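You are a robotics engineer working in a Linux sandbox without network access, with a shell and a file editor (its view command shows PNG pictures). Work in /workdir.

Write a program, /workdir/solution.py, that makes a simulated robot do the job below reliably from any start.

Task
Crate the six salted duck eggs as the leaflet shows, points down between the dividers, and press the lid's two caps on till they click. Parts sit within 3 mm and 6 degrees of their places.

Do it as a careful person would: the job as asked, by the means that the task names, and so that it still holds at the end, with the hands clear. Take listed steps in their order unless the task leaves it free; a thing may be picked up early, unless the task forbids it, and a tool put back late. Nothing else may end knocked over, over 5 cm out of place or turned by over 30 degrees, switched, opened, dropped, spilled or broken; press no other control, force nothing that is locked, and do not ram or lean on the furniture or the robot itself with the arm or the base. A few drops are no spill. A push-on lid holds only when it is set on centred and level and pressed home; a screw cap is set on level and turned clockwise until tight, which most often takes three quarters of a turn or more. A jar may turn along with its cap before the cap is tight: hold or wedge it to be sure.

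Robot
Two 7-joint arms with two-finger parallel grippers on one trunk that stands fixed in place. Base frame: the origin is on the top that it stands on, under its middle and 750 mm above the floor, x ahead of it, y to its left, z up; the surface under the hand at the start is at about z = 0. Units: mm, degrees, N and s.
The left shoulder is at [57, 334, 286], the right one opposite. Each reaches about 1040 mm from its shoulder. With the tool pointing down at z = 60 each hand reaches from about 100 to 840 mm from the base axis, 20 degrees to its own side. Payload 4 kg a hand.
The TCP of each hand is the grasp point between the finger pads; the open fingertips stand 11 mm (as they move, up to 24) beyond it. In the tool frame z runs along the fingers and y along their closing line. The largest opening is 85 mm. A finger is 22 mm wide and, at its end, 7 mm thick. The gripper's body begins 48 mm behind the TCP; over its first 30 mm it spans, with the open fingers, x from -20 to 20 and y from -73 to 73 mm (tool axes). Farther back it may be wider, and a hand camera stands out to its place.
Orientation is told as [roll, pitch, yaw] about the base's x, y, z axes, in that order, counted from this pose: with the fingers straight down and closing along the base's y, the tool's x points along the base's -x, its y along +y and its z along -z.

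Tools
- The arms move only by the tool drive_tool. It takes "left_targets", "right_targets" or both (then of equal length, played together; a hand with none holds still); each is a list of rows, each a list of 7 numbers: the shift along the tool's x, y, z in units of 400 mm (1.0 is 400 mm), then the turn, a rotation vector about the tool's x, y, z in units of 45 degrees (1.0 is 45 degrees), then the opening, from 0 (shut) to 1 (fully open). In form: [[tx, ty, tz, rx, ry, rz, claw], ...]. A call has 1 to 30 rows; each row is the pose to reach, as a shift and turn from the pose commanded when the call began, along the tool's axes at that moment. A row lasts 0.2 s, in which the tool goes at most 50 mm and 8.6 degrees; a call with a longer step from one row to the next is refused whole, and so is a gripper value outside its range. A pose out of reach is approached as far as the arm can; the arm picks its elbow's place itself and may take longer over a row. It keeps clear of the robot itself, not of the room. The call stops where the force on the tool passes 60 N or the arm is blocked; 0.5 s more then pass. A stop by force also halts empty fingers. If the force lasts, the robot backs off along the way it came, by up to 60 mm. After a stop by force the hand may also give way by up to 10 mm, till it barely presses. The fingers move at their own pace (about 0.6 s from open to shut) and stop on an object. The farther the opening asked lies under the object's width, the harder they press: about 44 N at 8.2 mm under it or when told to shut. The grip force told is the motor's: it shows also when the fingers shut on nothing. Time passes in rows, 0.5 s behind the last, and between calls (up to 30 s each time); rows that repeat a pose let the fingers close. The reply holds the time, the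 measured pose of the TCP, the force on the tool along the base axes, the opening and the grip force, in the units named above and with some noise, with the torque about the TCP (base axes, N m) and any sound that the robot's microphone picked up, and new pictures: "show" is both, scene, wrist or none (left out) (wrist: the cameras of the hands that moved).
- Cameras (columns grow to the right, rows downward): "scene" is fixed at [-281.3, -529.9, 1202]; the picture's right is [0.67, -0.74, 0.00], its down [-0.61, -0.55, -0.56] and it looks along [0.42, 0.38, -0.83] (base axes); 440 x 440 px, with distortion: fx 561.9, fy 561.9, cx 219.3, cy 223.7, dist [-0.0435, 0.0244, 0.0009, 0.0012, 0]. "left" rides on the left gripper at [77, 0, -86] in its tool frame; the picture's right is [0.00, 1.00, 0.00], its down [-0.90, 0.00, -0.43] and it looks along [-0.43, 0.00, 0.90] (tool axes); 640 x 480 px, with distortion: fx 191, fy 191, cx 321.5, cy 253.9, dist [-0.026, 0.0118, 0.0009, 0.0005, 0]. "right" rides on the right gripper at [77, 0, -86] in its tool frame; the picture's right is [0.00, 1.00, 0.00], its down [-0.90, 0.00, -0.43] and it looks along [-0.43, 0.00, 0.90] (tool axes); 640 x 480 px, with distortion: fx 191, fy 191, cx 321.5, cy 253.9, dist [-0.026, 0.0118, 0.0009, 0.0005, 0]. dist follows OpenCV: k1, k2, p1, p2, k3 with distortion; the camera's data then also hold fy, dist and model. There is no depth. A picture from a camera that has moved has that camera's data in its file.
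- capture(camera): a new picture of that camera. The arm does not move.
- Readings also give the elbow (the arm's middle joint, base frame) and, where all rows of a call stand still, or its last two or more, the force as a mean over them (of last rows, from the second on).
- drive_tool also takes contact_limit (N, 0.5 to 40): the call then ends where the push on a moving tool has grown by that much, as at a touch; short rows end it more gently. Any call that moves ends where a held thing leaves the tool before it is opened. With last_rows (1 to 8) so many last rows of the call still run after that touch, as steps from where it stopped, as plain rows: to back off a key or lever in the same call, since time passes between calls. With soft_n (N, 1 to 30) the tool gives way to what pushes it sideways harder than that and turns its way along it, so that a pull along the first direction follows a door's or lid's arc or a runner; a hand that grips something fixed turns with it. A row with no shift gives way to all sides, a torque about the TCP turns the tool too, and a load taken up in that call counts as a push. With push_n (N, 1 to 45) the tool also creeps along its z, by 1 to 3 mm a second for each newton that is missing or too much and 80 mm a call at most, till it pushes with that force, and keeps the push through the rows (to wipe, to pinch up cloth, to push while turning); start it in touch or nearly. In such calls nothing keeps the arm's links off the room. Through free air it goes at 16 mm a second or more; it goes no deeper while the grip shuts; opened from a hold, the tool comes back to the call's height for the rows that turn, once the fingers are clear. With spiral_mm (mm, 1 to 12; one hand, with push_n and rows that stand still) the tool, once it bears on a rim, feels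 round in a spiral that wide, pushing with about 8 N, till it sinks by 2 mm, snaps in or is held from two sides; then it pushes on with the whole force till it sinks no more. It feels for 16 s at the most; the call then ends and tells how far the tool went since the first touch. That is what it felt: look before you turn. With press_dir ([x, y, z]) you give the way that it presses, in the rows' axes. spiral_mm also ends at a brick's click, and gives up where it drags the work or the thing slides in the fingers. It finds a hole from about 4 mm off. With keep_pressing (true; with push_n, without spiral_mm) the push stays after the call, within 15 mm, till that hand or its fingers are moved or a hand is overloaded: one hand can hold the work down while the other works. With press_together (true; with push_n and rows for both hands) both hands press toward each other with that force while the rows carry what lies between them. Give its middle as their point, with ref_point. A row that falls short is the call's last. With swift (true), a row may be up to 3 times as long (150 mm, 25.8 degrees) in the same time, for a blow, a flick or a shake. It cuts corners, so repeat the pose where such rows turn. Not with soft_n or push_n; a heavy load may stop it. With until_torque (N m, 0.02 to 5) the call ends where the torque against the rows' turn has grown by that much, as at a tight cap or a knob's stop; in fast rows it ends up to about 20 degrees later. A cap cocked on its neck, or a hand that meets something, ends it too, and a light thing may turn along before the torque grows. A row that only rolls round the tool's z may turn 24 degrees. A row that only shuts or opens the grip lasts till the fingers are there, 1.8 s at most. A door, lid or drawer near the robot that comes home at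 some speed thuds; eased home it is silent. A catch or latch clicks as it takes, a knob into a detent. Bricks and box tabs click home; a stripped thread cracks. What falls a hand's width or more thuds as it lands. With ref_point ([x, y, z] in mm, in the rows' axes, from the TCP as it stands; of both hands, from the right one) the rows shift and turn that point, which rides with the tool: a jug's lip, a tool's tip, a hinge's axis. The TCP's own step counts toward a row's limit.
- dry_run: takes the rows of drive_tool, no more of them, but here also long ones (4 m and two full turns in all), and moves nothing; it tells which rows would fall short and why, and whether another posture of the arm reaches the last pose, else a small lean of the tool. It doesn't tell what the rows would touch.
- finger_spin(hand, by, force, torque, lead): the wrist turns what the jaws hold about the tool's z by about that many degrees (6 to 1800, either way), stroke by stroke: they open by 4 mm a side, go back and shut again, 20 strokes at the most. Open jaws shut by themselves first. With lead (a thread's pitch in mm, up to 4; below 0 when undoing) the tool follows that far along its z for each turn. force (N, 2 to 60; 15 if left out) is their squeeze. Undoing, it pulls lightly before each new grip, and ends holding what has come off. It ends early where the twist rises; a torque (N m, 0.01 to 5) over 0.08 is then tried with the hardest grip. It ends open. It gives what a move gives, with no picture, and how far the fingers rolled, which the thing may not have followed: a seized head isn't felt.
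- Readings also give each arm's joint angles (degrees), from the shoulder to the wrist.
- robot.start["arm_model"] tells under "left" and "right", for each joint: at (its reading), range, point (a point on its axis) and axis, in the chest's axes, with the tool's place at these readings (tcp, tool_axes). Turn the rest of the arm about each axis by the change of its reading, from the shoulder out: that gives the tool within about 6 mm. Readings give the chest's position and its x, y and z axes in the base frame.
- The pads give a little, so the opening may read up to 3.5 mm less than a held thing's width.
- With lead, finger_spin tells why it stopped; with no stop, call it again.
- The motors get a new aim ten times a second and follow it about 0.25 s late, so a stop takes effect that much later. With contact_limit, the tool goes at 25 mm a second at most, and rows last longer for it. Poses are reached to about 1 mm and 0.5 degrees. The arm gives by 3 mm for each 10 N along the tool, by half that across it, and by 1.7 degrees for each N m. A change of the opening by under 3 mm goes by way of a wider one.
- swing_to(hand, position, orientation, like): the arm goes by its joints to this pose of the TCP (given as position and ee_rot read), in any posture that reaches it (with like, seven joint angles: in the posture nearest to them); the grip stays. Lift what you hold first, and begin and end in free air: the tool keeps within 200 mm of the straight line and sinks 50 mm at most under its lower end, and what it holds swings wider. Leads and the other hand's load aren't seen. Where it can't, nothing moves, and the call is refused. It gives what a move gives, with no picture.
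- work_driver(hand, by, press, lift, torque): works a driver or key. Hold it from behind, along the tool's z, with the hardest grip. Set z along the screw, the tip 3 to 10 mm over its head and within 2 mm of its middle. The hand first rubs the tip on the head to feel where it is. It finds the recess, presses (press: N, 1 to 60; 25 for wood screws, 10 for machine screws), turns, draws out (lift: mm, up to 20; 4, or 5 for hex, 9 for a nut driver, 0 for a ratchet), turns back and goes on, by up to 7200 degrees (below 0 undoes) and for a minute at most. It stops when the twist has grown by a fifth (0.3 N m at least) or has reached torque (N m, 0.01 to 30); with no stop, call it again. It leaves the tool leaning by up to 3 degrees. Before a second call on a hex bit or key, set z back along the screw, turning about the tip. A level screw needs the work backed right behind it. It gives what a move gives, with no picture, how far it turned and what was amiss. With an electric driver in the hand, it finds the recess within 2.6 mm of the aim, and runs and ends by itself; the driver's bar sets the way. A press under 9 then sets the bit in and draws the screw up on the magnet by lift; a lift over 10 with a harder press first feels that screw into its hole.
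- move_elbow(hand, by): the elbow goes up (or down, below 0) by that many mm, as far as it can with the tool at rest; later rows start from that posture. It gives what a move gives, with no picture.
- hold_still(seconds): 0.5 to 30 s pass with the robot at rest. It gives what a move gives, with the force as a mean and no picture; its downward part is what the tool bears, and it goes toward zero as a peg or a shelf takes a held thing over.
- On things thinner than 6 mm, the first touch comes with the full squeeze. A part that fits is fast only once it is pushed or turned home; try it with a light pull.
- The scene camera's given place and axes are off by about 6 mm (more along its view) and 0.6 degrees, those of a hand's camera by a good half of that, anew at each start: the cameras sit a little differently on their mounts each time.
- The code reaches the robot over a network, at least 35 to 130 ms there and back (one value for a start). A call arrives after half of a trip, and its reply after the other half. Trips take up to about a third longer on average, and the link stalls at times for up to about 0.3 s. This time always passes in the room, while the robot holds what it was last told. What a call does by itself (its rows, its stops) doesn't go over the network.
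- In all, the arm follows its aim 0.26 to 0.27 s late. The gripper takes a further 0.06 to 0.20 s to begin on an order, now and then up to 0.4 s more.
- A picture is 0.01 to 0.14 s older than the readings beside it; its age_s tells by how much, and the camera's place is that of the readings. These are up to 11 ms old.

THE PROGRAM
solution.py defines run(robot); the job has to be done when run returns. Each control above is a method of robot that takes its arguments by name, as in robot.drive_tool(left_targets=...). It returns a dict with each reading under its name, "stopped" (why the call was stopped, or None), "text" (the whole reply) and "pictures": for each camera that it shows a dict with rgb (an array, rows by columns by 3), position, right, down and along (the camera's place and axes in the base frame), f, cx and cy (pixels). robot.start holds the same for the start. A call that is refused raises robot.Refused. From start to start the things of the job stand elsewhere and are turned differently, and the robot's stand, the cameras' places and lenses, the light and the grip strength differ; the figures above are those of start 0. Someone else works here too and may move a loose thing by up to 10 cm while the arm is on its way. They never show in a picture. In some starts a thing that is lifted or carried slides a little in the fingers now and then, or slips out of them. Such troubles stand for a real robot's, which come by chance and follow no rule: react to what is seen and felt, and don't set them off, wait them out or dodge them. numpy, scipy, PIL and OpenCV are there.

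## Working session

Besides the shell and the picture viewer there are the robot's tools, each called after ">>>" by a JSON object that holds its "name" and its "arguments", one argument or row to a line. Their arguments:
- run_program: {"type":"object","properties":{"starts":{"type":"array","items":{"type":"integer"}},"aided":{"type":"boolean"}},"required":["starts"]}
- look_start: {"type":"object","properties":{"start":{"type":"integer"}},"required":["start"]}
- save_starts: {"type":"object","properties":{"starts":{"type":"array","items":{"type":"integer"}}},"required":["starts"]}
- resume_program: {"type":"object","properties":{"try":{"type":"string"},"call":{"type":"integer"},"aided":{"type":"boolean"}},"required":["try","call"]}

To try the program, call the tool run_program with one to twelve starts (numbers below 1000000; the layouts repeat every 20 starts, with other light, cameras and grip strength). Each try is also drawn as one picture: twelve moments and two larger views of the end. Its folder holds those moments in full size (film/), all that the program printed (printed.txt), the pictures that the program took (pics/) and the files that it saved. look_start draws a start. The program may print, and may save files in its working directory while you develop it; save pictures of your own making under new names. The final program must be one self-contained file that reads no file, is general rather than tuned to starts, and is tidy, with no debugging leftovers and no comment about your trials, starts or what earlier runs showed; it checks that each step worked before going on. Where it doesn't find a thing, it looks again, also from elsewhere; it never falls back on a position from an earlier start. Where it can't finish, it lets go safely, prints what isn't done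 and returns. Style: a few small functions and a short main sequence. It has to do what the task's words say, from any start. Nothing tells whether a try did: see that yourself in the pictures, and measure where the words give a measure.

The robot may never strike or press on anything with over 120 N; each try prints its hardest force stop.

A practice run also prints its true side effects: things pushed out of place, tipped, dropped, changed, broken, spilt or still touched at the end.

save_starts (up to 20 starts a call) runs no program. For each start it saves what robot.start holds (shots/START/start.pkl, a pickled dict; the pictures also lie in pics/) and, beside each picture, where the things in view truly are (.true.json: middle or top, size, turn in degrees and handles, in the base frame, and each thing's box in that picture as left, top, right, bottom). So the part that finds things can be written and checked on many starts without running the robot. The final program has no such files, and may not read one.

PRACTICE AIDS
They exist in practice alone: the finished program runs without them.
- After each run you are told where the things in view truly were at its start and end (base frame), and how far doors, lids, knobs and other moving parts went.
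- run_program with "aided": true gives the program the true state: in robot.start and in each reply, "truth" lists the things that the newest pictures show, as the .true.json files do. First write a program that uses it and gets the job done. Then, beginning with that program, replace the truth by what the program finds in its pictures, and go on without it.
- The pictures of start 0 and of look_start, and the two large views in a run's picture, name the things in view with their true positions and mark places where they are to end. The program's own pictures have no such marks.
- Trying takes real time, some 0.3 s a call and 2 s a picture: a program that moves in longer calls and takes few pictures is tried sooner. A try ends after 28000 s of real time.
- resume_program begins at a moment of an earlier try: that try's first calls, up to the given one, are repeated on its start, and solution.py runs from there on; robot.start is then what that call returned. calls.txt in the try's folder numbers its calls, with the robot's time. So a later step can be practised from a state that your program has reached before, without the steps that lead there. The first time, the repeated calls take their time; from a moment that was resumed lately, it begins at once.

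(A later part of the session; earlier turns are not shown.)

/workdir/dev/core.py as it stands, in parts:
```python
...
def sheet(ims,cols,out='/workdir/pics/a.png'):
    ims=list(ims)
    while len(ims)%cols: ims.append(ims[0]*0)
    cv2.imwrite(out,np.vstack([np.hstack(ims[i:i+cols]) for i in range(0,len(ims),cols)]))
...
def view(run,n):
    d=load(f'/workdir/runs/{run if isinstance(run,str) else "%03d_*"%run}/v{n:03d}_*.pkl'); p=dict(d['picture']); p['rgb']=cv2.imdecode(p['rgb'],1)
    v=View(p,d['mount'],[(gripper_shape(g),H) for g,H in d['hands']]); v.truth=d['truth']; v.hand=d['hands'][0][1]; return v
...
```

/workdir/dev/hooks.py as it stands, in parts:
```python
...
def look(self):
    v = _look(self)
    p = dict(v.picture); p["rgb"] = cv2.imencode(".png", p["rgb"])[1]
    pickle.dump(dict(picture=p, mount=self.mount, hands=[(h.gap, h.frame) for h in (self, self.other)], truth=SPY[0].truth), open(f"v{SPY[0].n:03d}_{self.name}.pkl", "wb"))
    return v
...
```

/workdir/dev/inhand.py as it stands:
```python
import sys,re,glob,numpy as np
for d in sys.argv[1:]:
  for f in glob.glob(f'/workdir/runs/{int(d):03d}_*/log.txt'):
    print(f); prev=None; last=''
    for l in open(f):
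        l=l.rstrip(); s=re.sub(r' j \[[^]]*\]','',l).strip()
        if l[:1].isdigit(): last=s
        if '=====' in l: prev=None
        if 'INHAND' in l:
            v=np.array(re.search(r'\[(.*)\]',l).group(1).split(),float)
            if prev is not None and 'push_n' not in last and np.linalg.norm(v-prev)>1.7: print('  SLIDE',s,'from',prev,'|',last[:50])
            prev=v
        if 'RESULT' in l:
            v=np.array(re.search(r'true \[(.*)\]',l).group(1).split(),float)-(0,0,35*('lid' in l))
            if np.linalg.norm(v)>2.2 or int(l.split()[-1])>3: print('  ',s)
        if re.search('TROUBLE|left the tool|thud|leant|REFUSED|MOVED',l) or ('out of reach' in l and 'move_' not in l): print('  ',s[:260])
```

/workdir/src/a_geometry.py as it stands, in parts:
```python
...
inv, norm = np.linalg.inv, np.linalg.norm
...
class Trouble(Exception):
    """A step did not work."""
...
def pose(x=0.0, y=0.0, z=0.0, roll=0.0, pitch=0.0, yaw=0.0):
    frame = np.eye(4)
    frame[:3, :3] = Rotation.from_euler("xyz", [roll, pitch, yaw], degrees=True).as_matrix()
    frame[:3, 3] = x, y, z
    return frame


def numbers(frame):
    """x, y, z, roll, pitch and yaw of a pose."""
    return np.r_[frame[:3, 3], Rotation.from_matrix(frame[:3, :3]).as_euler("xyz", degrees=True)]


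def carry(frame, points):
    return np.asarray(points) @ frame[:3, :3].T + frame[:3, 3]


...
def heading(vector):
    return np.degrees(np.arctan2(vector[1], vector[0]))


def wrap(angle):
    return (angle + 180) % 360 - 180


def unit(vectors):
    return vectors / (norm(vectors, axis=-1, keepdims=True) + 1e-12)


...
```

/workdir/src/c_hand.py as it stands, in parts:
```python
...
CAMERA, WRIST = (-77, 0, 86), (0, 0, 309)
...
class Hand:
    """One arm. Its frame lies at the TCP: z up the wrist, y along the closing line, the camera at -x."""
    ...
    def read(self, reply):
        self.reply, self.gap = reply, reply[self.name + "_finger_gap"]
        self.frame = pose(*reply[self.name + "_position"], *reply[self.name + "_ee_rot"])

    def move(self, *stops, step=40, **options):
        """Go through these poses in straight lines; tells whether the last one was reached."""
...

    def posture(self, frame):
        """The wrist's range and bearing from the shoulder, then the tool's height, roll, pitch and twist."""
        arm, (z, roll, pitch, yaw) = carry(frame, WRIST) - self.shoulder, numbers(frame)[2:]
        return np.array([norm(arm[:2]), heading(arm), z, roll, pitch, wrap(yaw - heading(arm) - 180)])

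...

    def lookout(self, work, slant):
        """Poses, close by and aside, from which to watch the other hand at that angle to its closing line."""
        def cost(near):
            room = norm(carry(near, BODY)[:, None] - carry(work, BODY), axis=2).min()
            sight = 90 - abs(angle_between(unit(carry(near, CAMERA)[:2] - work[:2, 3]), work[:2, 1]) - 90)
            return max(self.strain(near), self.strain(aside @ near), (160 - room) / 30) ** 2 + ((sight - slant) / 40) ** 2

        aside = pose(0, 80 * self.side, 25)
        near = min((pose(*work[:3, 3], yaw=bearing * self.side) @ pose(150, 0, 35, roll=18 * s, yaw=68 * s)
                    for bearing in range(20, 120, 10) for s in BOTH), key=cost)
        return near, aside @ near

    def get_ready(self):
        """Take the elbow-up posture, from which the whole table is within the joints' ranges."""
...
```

```bash
cd /workdir && for d in runs/01[012]_*; do echo $d; grep -E "fit 3|mount|TRUE egg crate" $d/log.txt | head -8 | cut -c1-170; done
```

```text
runs/010_start0
      TRUE egg crate (281.0, 41.0, 51.0) 0 -94.0
      TRUE egg crate leaflet (596.0, 59.0, 133.0) 0 -90.0
    fit 3 [220 130 101] [281.3  40.4   0.    0.    0.  -94.6] d [ 0.5  0.3  0.   0.   0.  -0.6] score 0.91
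    mount [ 0.5 -0.9  1.5 -0.1  0.2  0.1]
    fit 3 [220 130 101] [281.2  40.3   0.    0.    0.  -94.5] d [ 0.1 -0.1  0.   0.   0.   0.1] score 0.90
    mount [-1.2 -1.7 -0.3  0.2 -0.2  0.1]
      TRUE egg crate (281.0, 40.0, 51.0) 0 -95.0
      TRUE egg crate (280.0, 39.0, 51.0) 0 -95.0
runs/011_start1
      TRUE egg crate (296.0, 2.0, 51.0) 0 -76.0
      TRUE egg crate leaflet (650.0, 22.0, 133.0) 0 -90.0
    fit 3 [220 130 101] [295.9   2.3   0.    0.    0.  -75.5] d [-0.3 -0.   0.   0.   0.   0.5] score 0.92
    mount [ 2.8 -0.5  3.3 -0.2  0.2 -0. ]
    fit 3 [220 130 101] [296.    2.    0.    0.    0.  -75.4] d [0.3 0.  0.  0.  0.  0.1] score 0.90
    mount [ 0.8 -0.8 -2.  -0.3 -0.  -0.1]
      TRUE egg crate (297.0, 2.0, 51.0) 0 -75.0
      TRUE egg crate (296.0, 3.0, 51.0) 0 -76.0
runs/011_start2
      TRUE egg crate (344.0, 5.0, 51.0) 0 62.0
      TRUE egg crate leaflet (646.0, 9.0, 133.0) 0 -90.0
    fit 3 [220 130 101] [343.8   4.2   0.    0.    0.   61.7] d [-0.8 -0.2  0.   0.   0.  -0.3] score 0.91
    mount [-1.  -3.5 -5.1 -0.3 -0.2  0. ]
    fit 3 [220 130 101] [343.7   4.1   0.    0.    0.   61.5] d [-0.1 -0.   0.   0.   0.  -0.1] score 0.92
    mount [ 1.3  0.7  2.3 -0.1 -0.   0. ]
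      TRUE egg crate (344.0, 3.0, 51.0) 0 62.0
      TRUE egg crate (343.0, 4.0, 51.0) 0 62.0
runs/011_start3
      TRUE egg crate (349.0, 114.0, 51.0) 0 -125.0
      TRUE egg crate leaflet (646.0, 109.0, 133.0) 0 -90.0
    fit 3 [220 130 101] [ 348.7  114.     0.     0.     0.  -124.8] d [ 0.2 -0.3  0.   0.   0.   0.2] score 0.90
    mount [ 1.5  4.   7.5 -0.1 -0.1 -0.1]
    fit 3 [220 130 101] [ 348.8  114.2    0.     0.     0.  -124.7] d [-0.3 -0.   0.   0.   0.   0.1] score 0.91
    mount [-0.1  0.8  2.5 -0.1 -0.1 -0.1]
      TRUE egg crate (349.0, 113.0, 51.0) 0 -125.0
      TRUE egg crate (350.0, 113.0, 51.0) 0 -125.0
runs/012_start10
      TRUE egg crate (269.0, 26.0, 51.0) 0 9.0 
      TRUE egg crate leaflet (596.0, 3.0, 133.0) 0 -91.0 
    fit 3 [220 130 101] [266.9  25.8   0.    0.    0.    8.9] d [-2.1  0.2  0.   0.   0.  -0.1] score 0.39
    mount [-3.3 -2.5 -0.7 -0.3 -0.2 -0. ]
    fit 3 [220 130 101] [268.9  25.9   0.    0.    0.    9. ] d [ 2.  -0.3  0.   0.   0.   0.1] score 0.90
    mount [-0.8  2.7 -0.9 -0.2  0.1  0. ]
      TRUE egg crate (268.0, 28.0, 51.0) 0 9.0 
      TRUE egg crate (274.0, 34.0, 51.0) 0 12.0 MOVED@232
runs/012_start11
      TRUE egg crate (236.0, 51.0, 51.0) 0 -90.0 
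      TRUE egg crate leaflet (598.0, 72.0, 133.0) 0 -90.0 
      TRUE egg crate (186.0, 81.0, 51.0) 0 -89.0 MOVED@7
    fit 3 [220 130 101] [242.5  50.1   0.    0.    0.  -90.4] d [ 0.9  6.5  0.   0.   0.  -0.4] score 0.10
    mount [-1.9 -1.8 -2.7  0.4 -0.8 -0.4]
    fit 3 [220 130 101] [244.7  55.4   0.    0.    0.  -91.2] d [-5.3  2.2  0.   0.   0.  -0.8] score 0.11
    mount [-1.3  3.4 -0.8  0.4  0.6  0.3]
      TRUE egg crate (182.0, 81.0, 51.0) 0 -88.0 
runs/012_start4
      TRUE egg crate (330.0, 1.0, 51.0) 0 -100.0 
      TRUE egg crate leaflet (646.0, 9.0, 133.0) 0 -90.0 
    fit 3 [220 130 101] [ 329.9    0.3    0.     0.     0.  -100.1] d [ 0.7  0.1  0.   0.   0.  -0.1] score 0.92
    mount [ 3.1  0.9 -0.  -0.2  0.   0. ]
    fit 3 [220 130 101] [329.8   0.3   0.    0.    0.  -99.8] d [ 0.1 -0.2  0.   0.   0.   0.3] score 0.92
    mount [-1.9 -0.4 -4.4 -0.6  0.1  0.2]
      TRUE egg crate (331.0, 0.0, 51.0) 0 -100.0 
      TRUE egg crate (329.0, -3.0, 51.0) 0 -100.0 
runs/012_start5
      TRUE egg crate (291.0, 125.0, 51.0) 0 -73.0 
      TRUE egg crate leaflet (595.0, 159.0, 133.0) 0 -90.0 
      TRUE egg crate (365.0, 147.0, 51.0) 0 -73.0 MOVED@7
    fit 3 [220 130 101] [292.5 125.3   0.    0.    0.  -73.6] d [ 0.2  1.6  0.   0.   0.  -0.6] score 0.14
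    mount [ 2.3  1.6 -1.8  0.3  0.1 -0. ]
    fit 3 [220 130 101] [292.7 124.9   0.    0.    0.  -72.6] d [0.5 0.  0.  0.  0.  0.9] score 0.16
    mount [ 2.1 -0.1  3.6  0.2  0.2  0.1]
      TRUE egg crate (365.0, 147.0, 50.0) 0 -73.0 
runs/012_start6
      TRUE egg crate (294.0, 33.0, 51.0) 0 -98.0 
      TRUE egg crate leaflet (596.0, 9.0, 133.0) 0 -90.0 
    fit 3 [220 130 101] [293.8  33.4   0.    0.    0.  -97.7] d [-0.4 -0.2  0.   0.   0.   0.3] score 0.93
    mount [ 0.8 -1.1 -4.1 -0.1  0.   0. ]
    fit 3 [220 130 101] [293.9  33.6   0.    0.    0.  -97.8] d [-0.2  0.1  0.   0.   0.  -0.1] score 0.87
    mount [-2.  -0.3  1.1 -0.1 -0.2 -0.2]
      TRUE egg crate (293.0, 33.0, 51.0) 0 -98.0 
      TRUE egg crate (294.0, 32.0, 51.0) 0 -98.0 
runs/012_start7
      TRUE egg crate (291.0, 10.0, 51.0) 0 -73.0 
      TRUE egg crate leaflet (650.0, 21.0, 133.0) 0 -90.0 
    fit 3 [220 130 101] [291.4   9.5   0.    0.    0.  -72.9] d [0.6 0.3 0.  0.  0.  0.1] score 0.91
    mount [ 1.8 -2.6  0.2 -0.   0.3  0.3]
    fit 3 [220 130 101] [291.3   9.5   0.    0.    0.  -72.5] d [ 0.  -0.1  0.   0.   0.   0.4] score 0.92
    mount [-1.1 -1.5 -2.3 -0.   0.   0. ]
      TRUE egg crate (292.0, 9.0, 51.0) 0 -73.0 
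      TRUE egg crate (291.0, 9.0, 51.0) 0 -73.0 
runs/012_start8
      TRUE egg crate (340.0, 22.0, 51.0) 0 -76.0 
      TRUE egg crate leaflet (637.0, 13.0, 133.0) 0 -90.0 
    fit 3 [220 130 101] [339.9  21.5   0.    0.    0.  -75.3] d [ 0.5 -0.3  0.   0.   0.   0.7] score 0.90
    mount [ 3.1  2.5  5.9  0.3  0.  -0.1]
    fit 3 [220 130 101] [340.   21.3   0.    0.    0.  -75.4] d [ 0.2  0.1  0.   0.   0.  -0.1] score 0.92
    mount [-0.6 -3.   2.1 -0.4 -0.2 -0.1]
      TRUE egg crate (340.0, 21.0, 51.0) 0 -76.0 
      TRUE egg crate (339.0, 21.0, 51.0) 0 -76.0 
runs/012_start9
      TRUE egg crate (281.0, -11.0, 51.0) 0 -67.0 
      TRUE egg crate leaflet (633.0, 31.0, 133.0) 0 -89.0 
    fit 3 [220 130 101] [280.6 -11.1   0.    0.    0.  -66.4] d [-0.1 -0.4  0.   0.   0.   0.6] score 0.91
    mount [ 3.8  1.8  3.8  0.1  0.1 -0. ]
    fit 3 [220 130 101] [280.6 -11.1   0.    0.    0.  -66.3] d [0.1 0.1 0.  0.  0.  0.1] score 0.89
    mount [-1.8  0.8 -0.9  0.1 -0.1 -0.3]
      TRUE egg crate (280.0, -11.0, 51.0) 0 -67.0 
      TRUE egg crate (281.0, -13.0, 51.0) 0 -67.0 
```

View /workdir/start0/pics/000_scene.png

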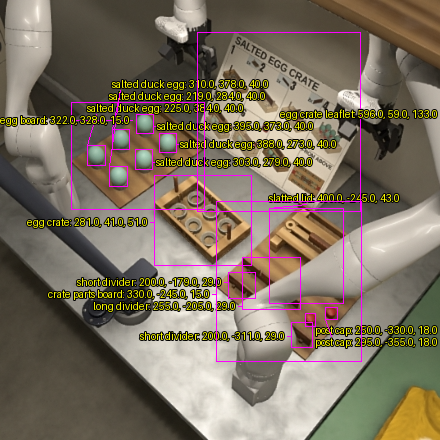

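```bash
cd /workdir; python3 dev/inhand.py 12 | grep -A14 start9 | cut -c1-200; grep -n -E "=====|held|error|fit 2|RESULT" runs/012_start9/log.txt | head -40 | cut -c1-170
```

```text
/workdir/runs/012_start9/log.txt
   TRUE short divider (286.0, -27.0, 51.0) 65 113.0 MOVED@54
   RESULT short divider [-0.4  3.  -0.5 -2.6  0.8 -0.4] tilt 2.7 true [  0.8 -12.4  21. ] 65
   TRUE folded yellow t-shirt (245.0, -726.0, 10.0) 0 -91.0 MOVED@58
   TRUE folded yellow t-shirt (242.0, -730.0, 31.0) 0 -89.0 MOVED@60
  SLIDE INHAND short divider [-13.6  -0.1 -36.7] 2 from [-13.2  -0.  -38.5] | 69 drive r 146.6 {'contact_limit': 8} [241.4, 2.0,
  SLIDE INHAND salted duck egg [ -0.9  -0.3 -28.7] 0 from [ -0.3   0.2 -26.2] | 122 drive l 244.9  [250.1, -25.9, 118.7] [0.2, 0.0
  SLIDE INHAND salted duck egg [  2.3  -0.2 -27.9] 17 from [ -0.6  -0.  -28.8] | 128 drive l 249.9  [254.9, -24.1, 76.9] [-0.2, 0.3
   RESULT salted duck egg [ -2.1  -3.2   2.8  18.6 -12.7   0.4] tilt 22.4 true [-1.4 -4.4  4. ] 24
   TROUBLE the left hand was stopped on its way
   RESULT salted duck egg [-0.8  0.2 -0.5 -1.2 -6.1 -0. ] tilt 6.3 true [-1.   0.5 -1. ] 7
   TRUE salted duck egg (256.0, -10.0, 51.0) 23 0 MOVED@170
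   TRUE salted duck egg (280.0, -70.0, 44.0) 13 0 MOVED@172
   TRUE salted duck egg (258.0, -14.0, 44.0) 22 0 MOVED@173
   TRUE short divider (293.0, -31.0, 49.0) 169 -75.0 MOVED@173
41:    ===== long divider cost 1.35 [ 8.2  0.  26.3  0.  20.   0. ]
51:    held [  1.4  -0.2 -27.2  -0.  -19.9   0.1]
69:    fit 2 [220 130 101] [280.8 -11.5   0.    0.    0.  -66.5] d [ 0.4 -0.   0.   0.   0.  -0.2] score 0.78
70:    fit 2 [169   4  35] [282.  -12.6  75.5   0.3   2.2 -65.8] d [ 0.3  0.7  1.4  0.1 -0.3  0.4] score 0.58
71:    held [  1.2   0.5 -25.8  -0.1 -20.2   0.6]
75:    error [-0.4  0.5 41.5  0.2  2.6 -0. ]
80:    error [-1.2 -0.8  1.1  0.2 -0.1  0.2]
85:    fit 2 [220 130 101] [279.7 -11.7   0.    0.    0.  -66.6] d [-0.3 -1.   0.   0.   0.  -0.2] score 0.76
86:    fit 2 [169   4  35] [279.5 -10.8  31.3   0.3  -0.1 -66.4] d [-0.9  0.2  1.3  0.3 -0.1  0.2] score 0.53
87:    RESULT long divider [-0.9  0.2  1.3  0.3 -0.1  0.2] tilt 0.3 true [-0.9 -0.4  0. ] 0
89:    ===== short divider cost 1.92 [24.2  0.  26.   0.  15.   0. ]
100:    held [-16.5  -0.8 -32.2   0.1 -15.1   0.3]
112:    fit 2 [220 130 101] [280.  -11.6   0.    0.    0.  -66.5] d [0.  0.3 0.  0.  0.  0.1] score 0.79
113:    fit 2 [111   4  35] [ 291.3  -33.5   82.3    0.     3.8 -156.2] d [-0.9 -1.7  2.9  0.1 -0.   0.5] score 0.54
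114:    held [-18.1  -2.5 -29.6   0.1 -15.1   0.8]
118:    error [ 0.4  1.3 42.6  0.   3.7  0.3]
123:    error [-0.4  0.4 35.8  0.   3.5  0.2]
130:    fit 2 [220 130 101] [280.1 -11.5   0.    0.    0.  -66.5] d [-0.1  0.1  0.   0.   0.   0. ] score 0.78
131:    fit 2 [111   4  35] [ 293.2  -40.6   29.5   -2.6    0.8 -156.9] d [-0.4  3.  -0.5 -2.6  0.8 -0.4] score 0.27
132:    RESULT short divider [-0.4  3.  -0.5 -2.6  0.8 -0.4] tilt 2.7 true [  0.8 -12.4  21. ] 65
134:    ===== short divider cost 2.74 [30.   0.  26.3  0.  30.   0. ]
145:    held [-12.1  -0.9 -37.9   0.1 -30.1   0.4]
156:    fit 2 [220 130 101] [280.5 -11.6   0.    0.    0.  -66.4] d [0.3 0.4 0.  0.  0.  0.1] score 0.78
157:    fit 2 [111   4  35] [ 268.5   15.1   77.7   -0.1    3.9 -156.5] d [-1.8  1.2  0.1 -0.2 -0.   0.2] score 0.57
158:    held [-13.7   0.3 -38.7  -0.3 -30.1   0.6]
162:    error [ 0.3 -0.1 43.2  0.2  4.  -0. ]
169:    error [-0.7  1.3  0.4 -0.1 -0.3  0. ]
175:    fit 2 [220 130 101] [281.1 -13.    0.    0.    0.  -66.2] d [1.5 0.  0.  0.  0.  0.2] score 0.73
176:    fit 2 [111   4  35] [ 269.2   14.    30.4    0.     0.3 -156. ] d [ 0.  -0.5  0.4  0.   0.3  0.3] score 0.66
177:    RESULT short divider [ 0.  -0.5  0.4  0.   0.3  0.3] tilt 0.3 true [ 0.2 -0.6  0. ] 0
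179:    ===== salted duck egg cost 1.29 [ 5.6  0.  30.   0.  15.   0. ]
190:    held [  3.1   1.1 -29.2  -0.1 -15.   -0.1]
204:    fit 2 [220 130 101] [280.7 -13.1   0.    0.    0.  -66.2] d [-0.1 -0.4  0.   0.   0.   0. ] score 0.70
205:    fit 2 [45 45 62] [233.7  28.1  93.1  -0.   -0.1  68.9] d [ 0.5 -1.3  1.  -0.2 -0.   0. ] score 0.74
206:    held [  3.3  -0.2 -28.1  -0.3 -15.   -0.1]
210:    error [ 0.3 -1.3 42.4  0.1 -0.1  0.2]
214:    error [ 0.3  0.5  3.9  0.1 -0.1  0.2]
221:    error B [ 0.5 -0.6 -0.   0.1 -0.2  0.2]
229:    fit 2 [220 130 101] [280.3 -13.2   0.    0.    0.  -66.2] d [-0.  -0.4  0.   0.   0.  -0. ] score 0.65
230:    fit 2 [45 45 62] [230.3  28.   43.7   2.7   1.7  68.8] d [ 0.2 -0.3 -0.3  2.7  1.7 -0. ] score 0.62
```

```bash
cd /workdir && python3 - <<'E'
import re
s=open('src/c_hand.py').read()
a=s.index('    def posture(self'); b=s.index('    def lookout(')
s=s[:a]+'''    def reach(self, frame):
        return norm(carry(frame, WRIST) - self.shoulder)

    def easy_yaw(self, frame):
        """The yaw that leaves the last joint in the middle of its range."""
        return heading(carry(frame, WRIST) - self.shoulder) + 180

    def twist(self, frame):
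        return wrap(numbers(frame)[5] - self.easy_yaw(frame))

    def strain(self, frame):
        """Near 0 for an easy pose, over 1 for one that the arm cannot take."""
        reach, twist = self.reach(frame), abs(self.twist(frame))
        return max(0, (300 - reach) / 35, (reach - 660) / 50, (twist - 110) / 50) ** 2 + twist / 1000

    def travel(self, target, height=0):
        """Up, across at that height or more with the wrist kept off the shoulder, and down to target."""
        start, end = (np.r_[numbers(f)[:5], self.easy_yaw(f) + self.twist(f)] for f in (self.aim, target))
        start[2], end[2] = max(start[2], height), max(end[2], height)
        path = [pose(*stop) for stop in np.linspace(start, end, 2 + int(max(abs(end - start) / (80, 80, 80, 15, 15, 15))))]
        for stop in path[1:-1]:
            while self.reach(stop) < min(300, self.reach(path[0]), self.reach(path[-1])):
                stop[:2, 3] += 3 * unit(stop[:2, 3] - self.shoulder[:2])
        if not self.move(*path, target):
            raise Trouble(f"the {self.name} hand was stopped on its way")

'''+s[b:]
open('src/c_hand.py','w').write(s)
E
cat > dev/x3.py <<'E'

def run(robot):
    left, right = Hand(robot, "left", 1), Hand(robot, "right", -1)
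    left.other, right.other = right, left
    left.get_ready(); right.get_ready()
    for h in (left, right):
        for x, y in ((280, 290), (280, 60), (380, 200), (300, 380)):
            h.travel(pose(x, y * h.side, 230, yaw=180)); h.look()
E
cat src/a_geometry.py src/b_vision.py src/c_hand.py dev/x3.py dev/hooks.py > solution.py
```

```text
(no output)
```

>>> {"name": "run_program", "arguments": {
  "starts": [31,32,33,34,35,36,37,38,39,40],
  "aided": true
}}

```text
start 31: the program ran to its end; ended at 38 s after 22 calls; force stops 0; side effects: none; picture: runs/013_start31/film.png
truly, at the start (base frame, mm): egg crate middle [236.0, 51.0, 51.0], turned -90.0 degrees; salted duck egg middle [219.0, 378.0, 40.0], turned -88.0 degrees; salted duck egg middle [223.0, 278.0, 40.0], turned -88.0 degrees; salted duck egg middle [304.0, 381.0, 40.0], turned -88.0 degrees; salted duck egg middle [308.0, 281.0, 40.0], turned -88.0 degrees; salted duck egg middle [389.0, 384.0, 40.0], turned -88.0 degrees; salted duck egg middle [393.0, 284.0, 40.0], turned -88.0 degrees; long divider middle [239.0, -196.0, 29.0], turned -88.0 degrees; short divider middle [183.0, -172.0, 29.0], turned 2.0 degrees; short divider middle [188.0, -304.0, 29.0], turned 2.0 degrees; slatted lid middle [386.0, -230.0, 43.0], turned -88.0 degrees; post cap middle [239.0, -321.0, 18.0], turned -88.0 degrees; post cap middle [293.0, -315.0, 18.0], turned 129.0 degrees; egg crate leaflet middle [598.0, 72.0, 133.0], turned -90.0 degrees; egg board middle [321.0, 332.0, 15.0], turned -88.0 degrees; crate parts board middle [316.0, -233.0, 15.0], turned -88.0 degrees
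truly, at the end (base frame, mm): egg crate middle [236.0, 51.0, 51.0], turned -90.0 degrees; salted duck egg middle [219.0, 378.0, 40.0], turned -88.0 degrees; salted duck egg middle [223.0, 278.0, 40.0], turned -88.0 degrees; salted duck egg middle [304.0, 381.0, 40.0], turned -88.0 degrees; salted duck egg middle [308.0, 281.0, 40.0], turned -88.0 degrees; salted duck egg middle [389.0, 384.0, 40.0], turned -88.0 degrees; salted duck egg middle [393.0, 284.0, 40.0], turned -88.0 degrees; long divider middle [239.0, -196.0, 29.0], turned -88.0 degrees; short divider middle [183.0, -172.0, 29.0], turned 2.0 degrees; short divider middle [188.0, -304.0, 29.0], turned 2.0 degrees; slatted lid middle [386.0, -230.0, 43.0], turned -88.0 degrees; post cap middle [239.0, -321.0, 18.0], turned -88.0 degrees; post cap middle [293.0, -315.0, 18.0], turned 129.0 degrees; egg board middle [321.0, 332.0, 15.0], turned -88.0 degrees; crate parts board middle [316.0, -233.0, 15.0], turned -88.0 degrees; folded yellow t-shirt middle [192.0, -680.0, 31.0], turned -89.0 degrees

start 32: the program ran to its end; ended at 40 s after 22 calls; force stops 0; side effects: none; picture: runs/013_start32/film.png
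truly, at the start (base frame, mm): egg crate middle [273.0, -49.0, 51.0], turned 21.0 degrees; salted duck egg middle [276.0, 271.0, 40.0], turned -89.0 degrees; salted duck egg middle [278.0, 171.0, 40.0], turned -89.0 degrees; salted duck egg middle [361.0, 273.0, 40.0], turned -89.0 degrees; salted duck egg middle [363.0, 173.0, 40.0], turned -89.0 degrees; salted duck egg middle [446.0, 274.0, 40.0], turned -89.0 degrees; salted duck egg middle [448.0, 174.0, 40.0], turned -89.0 degrees; long divider middle [298.0, -321.0, 29.0], turned -90.0 degrees; short divider middle [243.0, -295.0, 29.0], turned 0.0 degrees; short divider middle [243.0, -427.0, 29.0], turned 0.0 degrees; slatted lid middle [443.0, -362.0, 43.0], turned -90.0 degrees; post cap middle [293.0, -446.0, 18.0], turned -90.0 degrees; post cap middle [338.0, -471.0, 18.0], turned -90.0 degrees; egg crate leaflet middle [646.0, -41.0, 133.0], turned -90.0 degrees; crate parts board middle [373.0, -361.0, 15.0], turned -90.0 degrees; egg board middle [377.0, 223.0, 15.0], turned -89.0 degrees
truly, at the end (base frame, mm): egg crate middle [273.0, -49.0, 51.0], turned 21.0 degrees; salted duck egg middle [276.0, 271.0, 40.0], turned -89.0 degrees; salted duck egg middle [278.0, 171.0, 40.0], turned -89.0 degrees; salted duck egg middle [361.0, 273.0, 40.0], turned -89.0 degrees; salted duck egg middle [363.0, 173.0, 40.0], turned -89.0 degrees; salted duck egg middle [446.0, 274.0, 40.0], turned -89.0 degrees; salted duck egg middle [448.0, 174.0, 40.0], turned -89.0 degrees; long divider middle [298.0, -321.0, 29.0], turned -90.0 degrees; short divider middle [243.0, -295.0, 29.0], turned 0.0 degrees; short divider middle [243.0, -427.0, 29.0], turned 0.0 degrees; slatted lid middle [443.0, -362.0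, 43.0], turned -90.0 degrees; post cap middle [293.0, -446.0, 18.0], turned -90.0 degrees; post cap middle [338.0, -471.0, 18.0], turned -90.0 degrees; crate parts board middle [373.0, -361.0, 15.0], turned -90.0 degrees; egg board middle [377.0, 223.0, 15.0], turned -89.0 degrees

start 33: the program ran to its end; ended at 38 s after 22 calls; force stops 0; side effects: none; picture: runs/013_start33/film.png
truly, at the start (base frame, mm): egg crate middle [270.0, 79.0, 51.0], turned -84.0 degrees; salted duck egg middle [213.0, 390.0, 40.0], turned -85.0 degrees; salted duck egg middle [221.0, 291.0, 40.0], turned -85.0 degrees; salted duck egg middle [298.0, 397.0, 40.0], turned -85.0 degrees; salted duck egg middle [306.0, 297.0, 40.0], turned -85.0 degrees; salted duck egg middle [383.0, 404.0, 40.0], turned -85.0 degrees; salted duck egg middle [390.0, 304.0, 40.0], turned -85.0 degrees; long divider middle [227.0, -221.0, 29.0], turned -88.0 degrees; short divider middle [171.0, -198.0, 29.0], turned 2.0 degrees; short divider middle [176.0, -329.0, 29.0], turned 2.0 degrees; slatted lid middle [374.0, -256.0, 43.0], turned -88.0 degrees; post cap middle [208.0, -353.0, 18.0], turned 60.0 degrees; post cap middle [273.0, -370.0, 18.0], turned -88.0 degrees; egg crate leaflet middle [596.0, 59.0, 133.0], turned -90.0 degrees; crate parts board middle [304.0, -259.0, 15.0], turned -88.0 degrees; egg board middle [317.0, 348.0, 15.0], turned -86.0 degrees
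truly, at the end (base frame, mm): egg crate middle [270.0, 79.0, 51.0], turned -84.0 degrees; salted duck egg middle [213.0, 390.0, 40.0], turned -85.0 degrees; salted duck egg middle [221.0, 291.0, 40.0], turned -85.0 degrees; salted duck egg middle [298.0, 397.0, 40.0], turned -85.0 degrees; salted duck egg middle [306.0, 297.0, 40.0], turned -85.0 degrees; salted duck egg middle [383.0, 404.0, 40.0], turned -85.0 degrees; salted duck egg middle [390.0, 304.0, 40.0], turned -85.0 degrees; long divider middle [227.0, -221.0, 29.0], turned -88.0 degrees; short divider middle [171.0, -198.0, 29.0], turned 2.0 degrees; short divider middle [176.0, -329.0, 29.0], turned 2.0 degrees; slatted lid middle [374.0, -256.0, 43.0], turned -88.0 degrees; post cap middle [208.0, -353.0, 18.0], turned 60.0 degrees; post cap middle [273.0, -370.0, 18.0], turned -88.0 degrees; egg board middle [317.0, 348.0, 15.0], turned -86.0 degrees; crate parts board middle [304.0, -259.0, 15.0], turned -88.0 degrees; folded yellow t-shirt middle [192.0, -680.0, 31.0], turned -89.0 degrees

start 34: the program ran to its end; ended at 48 s after 22 calls; force stops 0; side effects: none; picture: runs/013_start34/film.png
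truly, at the start (base frame, mm): egg crate middle [261.0, -53.0, 51.0], turned -112.0 degrees; salted duck egg middle [225.0, 300.0, 40.0], turned -92.0 degrees; salted duck egg middle [221.0, 200.0, 40.0], turned -92.0 degrees; salted duck egg middle [310.0, 297.0, 40.0], turned -92.0 degrees; salted duck egg middle [306.0, 197.0, 40.0], turned -92.0 degrees; salted duck egg middle [395.0, 294.0, 40.0], turned -92.0 degrees; salted duck egg middle [391.0, 194.0, 40.0], turned -92.0 degrees; long divider middle [250.0, -320.0, 29.0], turned -92.0 degrees; short divider middle [195.0, -292.0, 29.0], turned -2.0 degrees; short divider middle [192.0, -424.0, 29.0], turned -2.0 degrees; slatted lid middle [393.0, -364.0, 43.0], turned -92.0 degrees; post cap middle [241.0, -444.0, 18.0], turned -92.0 degrees; post cap middle [299.0, -475.0, 18.0], turned -93.0 degrees; egg crate leaflet middle [596.0, -41.0, 133.0], turned -90.0 degrees; crate parts board middle [324.0, -362.0, 15.0], turned -92.0 degrees
truly, at the end (base frame, mm): egg crate middle [261.0, -53.0, 51.0], turned -112.0 degrees; salted duck egg middle [225.0, 300.0, 40.0], turned -92.0 degrees; salted duck egg middle [221.0, 200.0, 40.0], turned -92.0 degrees; salted duck egg middle [310.0, 297.0, 40.0], turned -92.0 degrees; salted duck egg middle [306.0, 197.0, 40.0], turned -92.0 degrees; salted duck egg middle [395.0, 294.0, 40.0], turned -92.0 degrees; salted duck egg middle [391.0, 194.0, 40.0], turned -92.0 degrees; long divider middle [250.0, -320.0, 29.0], turned -92.0 degrees; short divider middle [195.0, -292.0, 29.0], turned -2.0 degrees; short divider middle [192.0, -424.0, 29.0], turned -2.0 degrees; slatted lid middle [393.0, -364.0, 43.0], turned -92.0 degrees; post cap middle [241.0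, -444.0, 18.0], turned -92.0 degrees; post cap middle [299.0, -475.0, 18.0], turned -93.0 degrees; crate parts board middle [324.0, -362.0, 15.0], turned -92.0 degrees; egg board middle [323.0, 246.0, 15.0], turned -92.0 degrees

start 35: the program ran to its end; ended at 38 s after 22 calls; force stops 0; side effects: none; picture: runs/013_start35/film.png
truly, at the start (base frame, mm): egg crate middle [297.0, 50.0, 51.0], turned -116.0 degrees; salted duck egg middle [274.0, 401.0, 40.0], turned -93.0 degrees; salted duck egg middle [269.0, 301.0, 40.0], turned -93.0 degrees; salted duck egg middle [359.0, 397.0, 40.0], turned -93.0 degrees; salted duck egg middle [354.0, 297.0, 40.0], turned -93.0 degrees; salted duck egg middle [444.0, 393.0, 40.0], turned -93.0 degrees; salted duck egg middle [439.0, 293.0, 40.0], turned -93.0 degrees; long divider middle [273.0, -219.0, 29.0], turned -85.0 degrees; short divider middle [216.0, -198.0, 29.0], turned 5.0 degrees; short divider middle [226.0, -329.0, 29.0], turned 5.0 degrees; slatted lid middle [420.0, -248.0, 43.0], turned -85.0 degrees; post cap middle [278.0, -344.0, 18.0], turned -85.0 degrees; post cap middle [324.0, -366.0, 18.0], turned -85.0 degrees; egg board middle [372.0, 347.0, 15.0], turned -93.0 degrees; egg crate leaflet middle [647.0, 91.0, 133.0], turned -91.0 degrees; crate parts board middle [351.0, -253.0, 15.0], turned -85.0 degrees
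truly, at the end (base frame, mm): egg crate middle [297.0, 50.0, 51.0], turned -116.0 degrees; salted duck egg middle [274.0, 401.0, 40.0], turned -93.0 degrees; salted duck egg middle [269.0, 301.0, 40.0], turned -93.0 degrees; salted duck egg middle [359.0, 397.0, 40.0], turned -93.0 degrees; salted duck egg middle [354.0, 297.0, 40.0], turned -93.0 degrees; salted duck egg middle [444.0, 393.0, 40.0], turned -93.0 degrees; salted duck egg middle [439.0, 293.0, 40.0], turned -93.0 degrees; long divider middle [273.0, -219.0, 29.0], turned -85.0 degrees; short divider middle [216.0, -198.0, 29.0], turned 5.0 degrees; short divider middle [226.0, -329.0, 29.0], turned 5.0 degrees; slatted lid middle [420.0, -248.0, 43.0], turned -85.0 degrees; post cap middle [278.0, -344.0, 18.0], turned -85.0 degrees; post cap middle [324.0, -366.0, 18.0], turned -85.0 degrees; egg board middle [372.0, 347.0, 15.0], turned -93.0 degrees; crate parts board middle [351.0, -253.0, 15.0], turned -85.0 degrees; folded yellow t-shirt middle [242.0, -680.0, 31.0], turned -89.0 degrees

start 36: the program ran to its end; ended at 38 s after 22 calls; force stops 0; side effects: none; picture: runs/013_start36/film.png
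truly, at the start (base frame, mm): egg crate middle [348.0, 11.0, 51.0], turned -79.0 degrees; salted duck egg middle [265.0, 324.0, 40.0], turned -86.0 degrees; salted duck egg middle [271.0, 225.0, 40.0], turned -86.0 degrees; salted duck egg middle [350.0, 330.0, 40.0], turned -86.0 degrees; salted duck egg middle [356.0, 230.0, 40.0], turned -86.0 degrees; salted duck egg middle [435.0, 335.0, 40.0], turned -86.0 degrees; salted duck egg middle [441.0, 235.0, 40.0], turned -86.0 degrees; long divider middle [287.0, -254.0, 29.0], turned -96.0 degrees; short divider middle [236.0, -222.0, 29.0], turned -6.0 degrees; short divider middle [221.0, -353.0, 29.0], turned -6.0 degrees; slatted lid middle [427.0, -311.0, 43.0], turned -96.0 degrees; post cap middle [268.0, -378.0, 18.0], turned -96.0 degrees; post cap middle [309.0, -416.0, 18.0], turned -29.0 degrees; crate parts board middle [357.0, -303.0, 15.0], turned -96.0 degrees; egg board middle [368.0, 281.0, 15.0], turned -86.0 degrees; egg crate leaflet middle [646.0, 9.0, 133.0], turned -90.0 degrees
truly, at the end (base frame, mm): egg crate middle [348.0, 11.0, 51.0], turned -79.0 degrees; salted duck egg middle [265.0, 324.0, 40.0], turned -86.0 degrees; salted duck egg middle [271.0, 225.0, 40.0], turned -86.0 degrees; salted duck egg middle [350.0, 330.0, 40.0], turned -86.0 degrees; salted duck egg middle [356.0, 230.0, 40.0], turned -86.0 degrees; salted duck egg middle [435.0, 335.0, 40.0], turned -86.0 degrees; salted duck egg middle [441.0, 235.0, 40.0], turned -86.0 degrees; long divider middle [287.0, -254.0, 29.0], turned -96.0 degrees; short divider middle [236.0, -222.0, 29.0], turned -6.0 degrees; short divider middle [221.0, -353.0, 29.0], turned -6.0 degrees; slatted lid middle [427.0, -311.0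, 43.0], turned -96.0 degrees; post cap middle [268.0, -378.0, 18.0], turned -96.0 degrees; post cap middle [309.0, -416.0, 18.0], turned -29.0 degrees; crate parts board middle [357.0, -303.0, 15.0], turned -96.0 degrees; egg board middle [368.0, 281.0, 15.0], turned -86.0 degrees; folded yellow t-shirt middle [242.0, -730.0, 31.0], turned -89.0 degrees

start 37: the program ran to its end; ended at 41 s after 22 calls; force stops 0; side effects: none; picture: runs/013_start37/film.png
truly, at the start (base frame, mm): egg crate middle [265.0, 133.0, 51.0], turned -113.0 degrees; salted duck egg middle [213.0, 459.0, 40.0], turned -82.0 degrees; salted duck egg middle [227.0, 360.0, 40.0], turned -82.0 degrees; salted duck egg middle [297.0, 471.0, 40.0], turned -82.0 degrees; salted duck egg middle [311.0, 372.0, 40.0], turned -82.0 degrees; salted duck egg middle [382.0, 482.0, 40.0], turned -82.0 degrees; salted duck egg middle [395.0, 383.0, 40.0], turned -82.0 degrees; long divider middle [245.0, -117.0, 29.0], turned -88.0 degrees; short divider middle [189.0, -93.0, 29.0], turned 2.0 degrees; short divider middle [193.0, -225.0, 29.0], turned 2.0 degrees; slatted lid middle [391.0, -153.0, 43.0], turned -88.0 degrees; post cap middle [243.0, -242.0, 18.0], turned -88.0 degrees; post cap middle [289.0, -266.0, 18.0], turned -88.0 degrees; crate parts board middle [321.0, -155.0, 15.0], turned -88.0 degrees; egg crate leaflet middle [596.0, 159.0, 133.0], turned -90.0 degrees; egg board middle [319.0, 423.0, 15.0], turned -82.0 degrees
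truly, at the end (base frame, mm): egg crate middle [265.0, 133.0, 51.0], turned -113.0 degrees; salted duck egg middle [213.0, 459.0, 40.0], turned -82.0 degrees; salted duck egg middle [227.0, 360.0, 40.0], turned -82.0 degrees; salted duck egg middle [297.0, 471.0, 40.0], turned -82.0 degrees; salted duck egg middle [311.0, 372.0, 40.0], turned -82.0 degrees; salted duck egg middle [382.0, 482.0, 40.0], turned -82.0 degrees; salted duck egg middle [395.0, 383.0, 40.0], turned -82.0 degrees; long divider middle [245.0, -117.0, 29.0], turned -88.0 degrees; short divider middle [189.0, -93.0, 29.0], turned 2.0 degrees; short divider middle [193.0, -225.0, 29.0], turned 2.0 degrees; slatted lid middle [391.0, -153.0, 43.0], turned -88.0 degrees; post cap middle [243.0, -242.0, 18.0], turned -88.0 degrees; post cap middle [289.0, -266.0, 18.0], turned -88.0 degrees; egg board middle [319.0, 423.0, 15.0], turned -82.0 degrees; folded yellow t-shirt middle [192.0, -580.0, 31.0], turned -89.0 degrees; folded yellow t-shirt middle [195.0, -576.0, 10.0], turned -91.0 degrees

start 38: the program ran to its end; ended at 38 s after 22 calls; force stops 0; side effects: none; picture: runs/013_start38/film.png
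truly, at the start (base frame, mm): egg crate middle [293.0, 21.0, 51.0], turned -73.0 degrees; salted duck egg middle [270.0, 340.0, 40.0], turned -94.0 degrees; salted duck egg middle [263.0, 240.0, 40.0], turned -94.0 degrees; salted duck egg middle [355.0, 334.0, 40.0], turned -94.0 degrees; salted duck egg middle [347.0, 234.0, 40.0], turned -94.0 degrees; salted duck egg middle [440.0, 327.0, 40.0], turned -94.0 degrees; salted duck egg middle [432.0, 228.0, 40.0], turned -94.0 degrees; long divider middle [294.0, -262.0, 29.0], turned -87.0 degrees; short divider middle [238.0, -239.0, 29.0], turned 3.0 degrees; short divider middle [245.0, -371.0, 29.0], turned 3.0 degrees; slatted lid middle [441.0, -294.0, 43.0], turned -87.0 degrees; post cap middle [296.0, -387.0, 18.0], turned -87.0 degrees; post cap middle [342.0, -410.0, 18.0], turned -87.0 degrees; egg board middle [366.0, 283.0, 15.0], turned -94.0 degrees; egg crate leaflet middle [646.0, 9.0, 133.0], turned -90.0 degrees; crate parts board middle [371.0, -298.0, 15.0], turned -87.0 degrees
truly, at the end (base frame, mm): egg crate middle [293.0, 21.0, 51.0], turned -73.0 degrees; salted duck egg middle [270.0, 340.0, 40.0], turned -94.0 degrees; salted duck egg middle [263.0, 240.0, 40.0], turned -94.0 degrees; salted duck egg middle [355.0, 334.0, 40.0], turned -94.0 degrees; salted duck egg middle [347.0, 234.0, 40.0], turned -94.0 degrees; salted duck egg middle [440.0, 327.0, 40.0], turned -94.0 degrees; salted duck egg middle [432.0, 228.0, 40.0], turned -94.0 degrees; long divider middle [294.0, -262.0, 29.0], turned -87.0 degrees; short divider middle [238.0, -239.0, 29.0], turned 3.0 degrees; short divider middle [245.0, -371.0, 29.0], turned 3.0 degrees; slatted lid middle [441.0, -294.0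, 43.0], turned -87.0 degrees; post cap middle [296.0, -387.0, 18.0], turned -87.0 degrees; post cap middle [342.0, -410.0, 18.0], turned -87.0 degrees; crate parts board middle [371.0, -298.0, 15.0], turned -87.0 degrees; egg board middle [366.0, 283.0, 15.0], turned -94.0 degrees; folded yellow t-shirt middle [242.0, -730.0, 31.0], turned -89.0 degrees

start 39: the program ran to its end; ended at 40 s after 22 calls; force stops 0; side effects: none; picture: runs/013_start39/film.png
truly, at the start (base frame, mm): egg crate middle [288.0, -26.0, 51.0], turned -95.0 degrees; salted duck egg middle [273.0, 326.0, 40.0], turned -94.0 degrees; salted duck egg middle [267.0, 226.0, 40.0], turned -94.0 degrees; salted duck egg middle [358.0, 321.0, 40.0], turned -94.0 degrees; salted duck egg middle [352.0, 221.0, 40.0], turned -94.0 degrees; salted duck egg middle [443.0, 315.0, 40.0], turned -94.0 degrees; salted duck egg middle [436.0, 216.0, 40.0], turned -94.0 degrees; long divider middle [305.0, -255.0, 29.0], turned -90.0 degrees; short divider middle [250.0, -229.0, 29.0], turned 0.0 degrees; short divider middle [250.0, -361.0, 29.0], turned 0.0 degrees; slatted lid middle [450.0, -295.0, 43.0], turned -90.0 degrees; post cap middle [300.0, -380.0, 18.0], turned -90.0 degrees; post cap middle [344.0, -391.0, 18.0], turned 3.0 degrees; egg crate leaflet middle [646.0, 9.0, 133.0], turned -90.0 degrees; crate parts board middle [380.0, -295.0, 15.0], turned -90.0 degrees; egg board middle [370.0, 270.0, 15.0], turned -94.0 degrees
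truly, at the end (base frame, mm): egg crate middle [288.0, -26.0, 51.0], turned -95.0 degrees; salted duck egg middle [273.0, 326.0, 40.0], turned -94.0 degrees; salted duck egg middle [267.0, 226.0, 40.0], turned -94.0 degrees; salted duck egg middle [358.0, 321.0, 40.0], turned -94.0 degrees; salted duck egg middle [352.0, 221.0, 40.0], turned -94.0 degrees; salted duck egg middle [443.0, 315.0, 40.0], turned -94.0 degrees; salted duck egg middle [436.0, 216.0, 40.0], turned -94.0 degrees; long divider middle [305.0, -255.0, 29.0], turned -90.0 degrees; short divider middle [250.0, -229.0, 29.0], turned 0.0 degrees; short divider middle [250.0, -361.0, 29.0], turned 0.0 degrees; slatted lid middle [450.0, -295.0, 43.0], turned -90.0 degrees; post cap middle [300.0, -380.0, 18.0], turned -90.0 degrees; post cap middle [344.0, -391.0, 18.0], turned 3.0 degrees; crate parts board middle [380.0, -295.0, 15.0], turned -90.0 degrees; egg board middle [370.0, 270.0, 15.0], turned -94.0 degrees; folded yellow t-shirt middle [242.0, -730.0, 31.0], turned -89.0 degrees

start 40: the program ran to its end; ended at 38 s after 22 calls; force stops 0; side effects: none; picture: runs/013_start40/film.png
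truly, at the start (base frame, mm): egg crate middle [281.0, 41.0, 51.0], turned -94.0 degrees; salted duck egg middle [225.0, 384.0, 40.0], turned -94.0 degrees; salted duck egg middle [219.0, 284.0, 40.0], turned -94.0 degrees; salted duck egg middle [310.0, 378.0, 40.0], turned -94.0 degrees; salted duck egg middle [303.0, 279.0, 40.0], turned -94.0 degrees; salted duck egg middle [395.0, 373.0, 40.0], turned -94.0 degrees; salted duck egg middle [388.0, 273.0, 40.0], turned -94.0 degrees; long divider middle [255.0, -205.0, 29.0], turned -90.0 degrees; short divider middle [200.0, -179.0, 29.0], turned 0.0 degrees; short divider middle [200.0, -311.0, 29.0], turned 0.0 degrees; slatted lid middle [400.0, -245.0, 43.0], turned -90.0 degrees; post cap middle [250.0, -330.0, 18.0], turned -90.0 degrees; post cap middle [295.0, -355.0, 18.0], turned -90.0 degrees; egg crate leaflet middle [596.0, 59.0, 133.0], turned -90.0 degrees; egg board middle [322.0, 328.0, 15.0], turned -94.0 degrees; crate parts board middle [330.0, -245.0, 15.0], turned -90.0 degrees
truly, at the end (base frame, mm): egg crate middle [281.0, 41.0, 51.0], turned -94.0 degrees; salted duck egg middle [225.0, 384.0, 40.0], turned -94.0 degrees; salted duck egg middle [219.0, 284.0, 40.0], turned -94.0 degrees; salted duck egg middle [310.0, 378.0, 40.0], turned -94.0 degrees; salted duck egg middle [303.0, 279.0, 40.0], turned -94.0 degrees; salted duck egg middle [395.0, 373.0, 40.0], turned -94.0 degrees; salted duck egg middle [388.0, 273.0, 40.0], turned -94.0 degrees; long divider middle [255.0, -205.0, 29.0], turned -90.0 degrees; short divider middle [200.0, -179.0, 29.0], turned 0.0 degrees; short divider middle [200.0, -311.0, 29.0], turned 0.0 degrees; slatted lid middle [400.0, -245.0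, 43.0], turned -90.0 degrees; post cap middle [250.0, -330.0, 18.0], turned -90.0 degrees; post cap middle [295.0, -355.0, 18.0], turned -90.0 degrees; egg board middle [322.0, 328.0, 15.0], turned -94.0 degrees; crate parts board middle [330.0, -245.0, 15.0], turned -90.0 degrees; folded yellow t-shirt middle [192.0, -680.0, 31.0], turned -89.0 degrees
```

```bash
cd /workdir && ls runs/013_start34 | tr '\n' ' '; grep -v TRUE runs/013_start34/log.txt | cut -c1-200 | head -24; cat > dev/t4.py <<'E'
exec(open('/workdir/dev/core.py').read())
sheet([view(r,n).picture['rgb'][:,:,::-1] for r,n in (('013_start32',8),('013_start32',16),('013_start37',10),('013_start37',16))],2)
E
python3 dev/t4.py
```

```text
calls.txt film film.png log.txt pics printed.txt solution.py v008_left.pkl v010_left.pkl v012_left.pkl v014_left.pkl v016_right.pkl v018_right.pkl v020_right.pkl v022_right.pkl 1 drive l 3.2  [361.0, 330.4, 202.4] [0.0, 0.0, 0.0] F [-0.9, 0.1, 0.1] g 84.8 0.1 j [-21, 8, -24, 119, 4, 52, 175]
2 move_ l 4.1 {'by': 200} [361.2, 330.2, 202.5] [0.0, 0.0, 0.0] F [-0.6, 0.2, 0.1] g 84.8 0.1 j [-21, 8, -23, 119, 4, 52, 175] left hand out of reach, approached as far as the arm can: row 1
3 swing l 9.2  [360.0, 329.5, 199.8] [0.1, -0.2, 90.0] F [-0.3, 0.5, 0.7] g 84.8 0.1 j [-4, 7, -4, 120, 1, 52, 88]
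4 drive r 10.9  [358.4, -331.3, 200.1] [-0.1, -0.2, 0.1] F [0.5, -0.1, 0.0] g 85.3 0.1 j [50, 9, 58, 122, -9, 52, -166]
5 move_ r 11.8 {'by': 200} [358.5, -331.5, 199.9] [0.0, 0.0, 0.1] F [-0.5, -0.5, 0.5] g 85.3 0.1 j [50, 9, 58, 122, -10, 52, -166] right hand out of reach, approached as far as the arm can: row 1
6 swing r 25.5  [360.1, -329.6, 199.5] [0.1, 0.0, -90.0] F [0.8, 0.5, 0.3] g 85.3 0.1 j [-2, 7, -2, 120, 0, 51, 89]
7 drive l 29.3  [279.9, 290.2, 229.5] [-0.1, 0.1, 179.8] F [0.7, -0.8, 0.3] g 84.8 0.1 j [1, -5, -7, 127, 0, 58, -8]
8 capture left
9 drive l 31.7  [279.4, 58.6, 230.2] [-0.1, 0.0, 179.8] F [0.1, 0.4, -0.3] g 84.8 0.1 j [26, 12, -29, 109, 7, 60, -58]
10 capture left
11 drive l 34.1  [380.1, 200.7, 229.9] [0.1, 0.0, -179.8] F [-0.5, -0.5, -0.1] g 84.8 0.1 j [4, 11, -20, 109, 4, 59, -26]
12 capture left
13 drive l 36.5  [298.8, 380.3, 230.5] [0.1, 0.1, -179.7] F [0.3, -1.2, -0.1] g 84.8 0.1 j [-16, -3, -4, 124, 0, 58, 12]
14 capture left
15 drive r 40.5  [279.7, -290.0, 229.7] [0.1, 0.2, 179.8] F [-0.1, -0.9, -0.1] g 85.3 0.2 j [2, -6, -6, 127, 0, 58, -9]
16 capture right
17 drive r 43.1  [281.0, -60.0, 229.6] [0.1, 0.2, 179.9] F [-0.1, 0.1, -1.1] g 85.3 0.1 j [27, 12, -27, 109, 7, 59, -58]
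18 capture right
19 drive r 45.5  [380.6, -200.2, 229.5] [-0.1, 0.1, 180.0] F [0.3, -0.6, 0.0] g 85.3 0.0 j [6, 11, -18, 110, 4, 59, -26]
20 capture right
21 drive r 47.9  [301.1, -378.3, 231.5] [0.0, 0.0, -180.0] F [0.4, -0.1, -0.2] g 85.3 0.1 j [-14, -2, -3, 124, 0, 58, 11]
22 capture right
```

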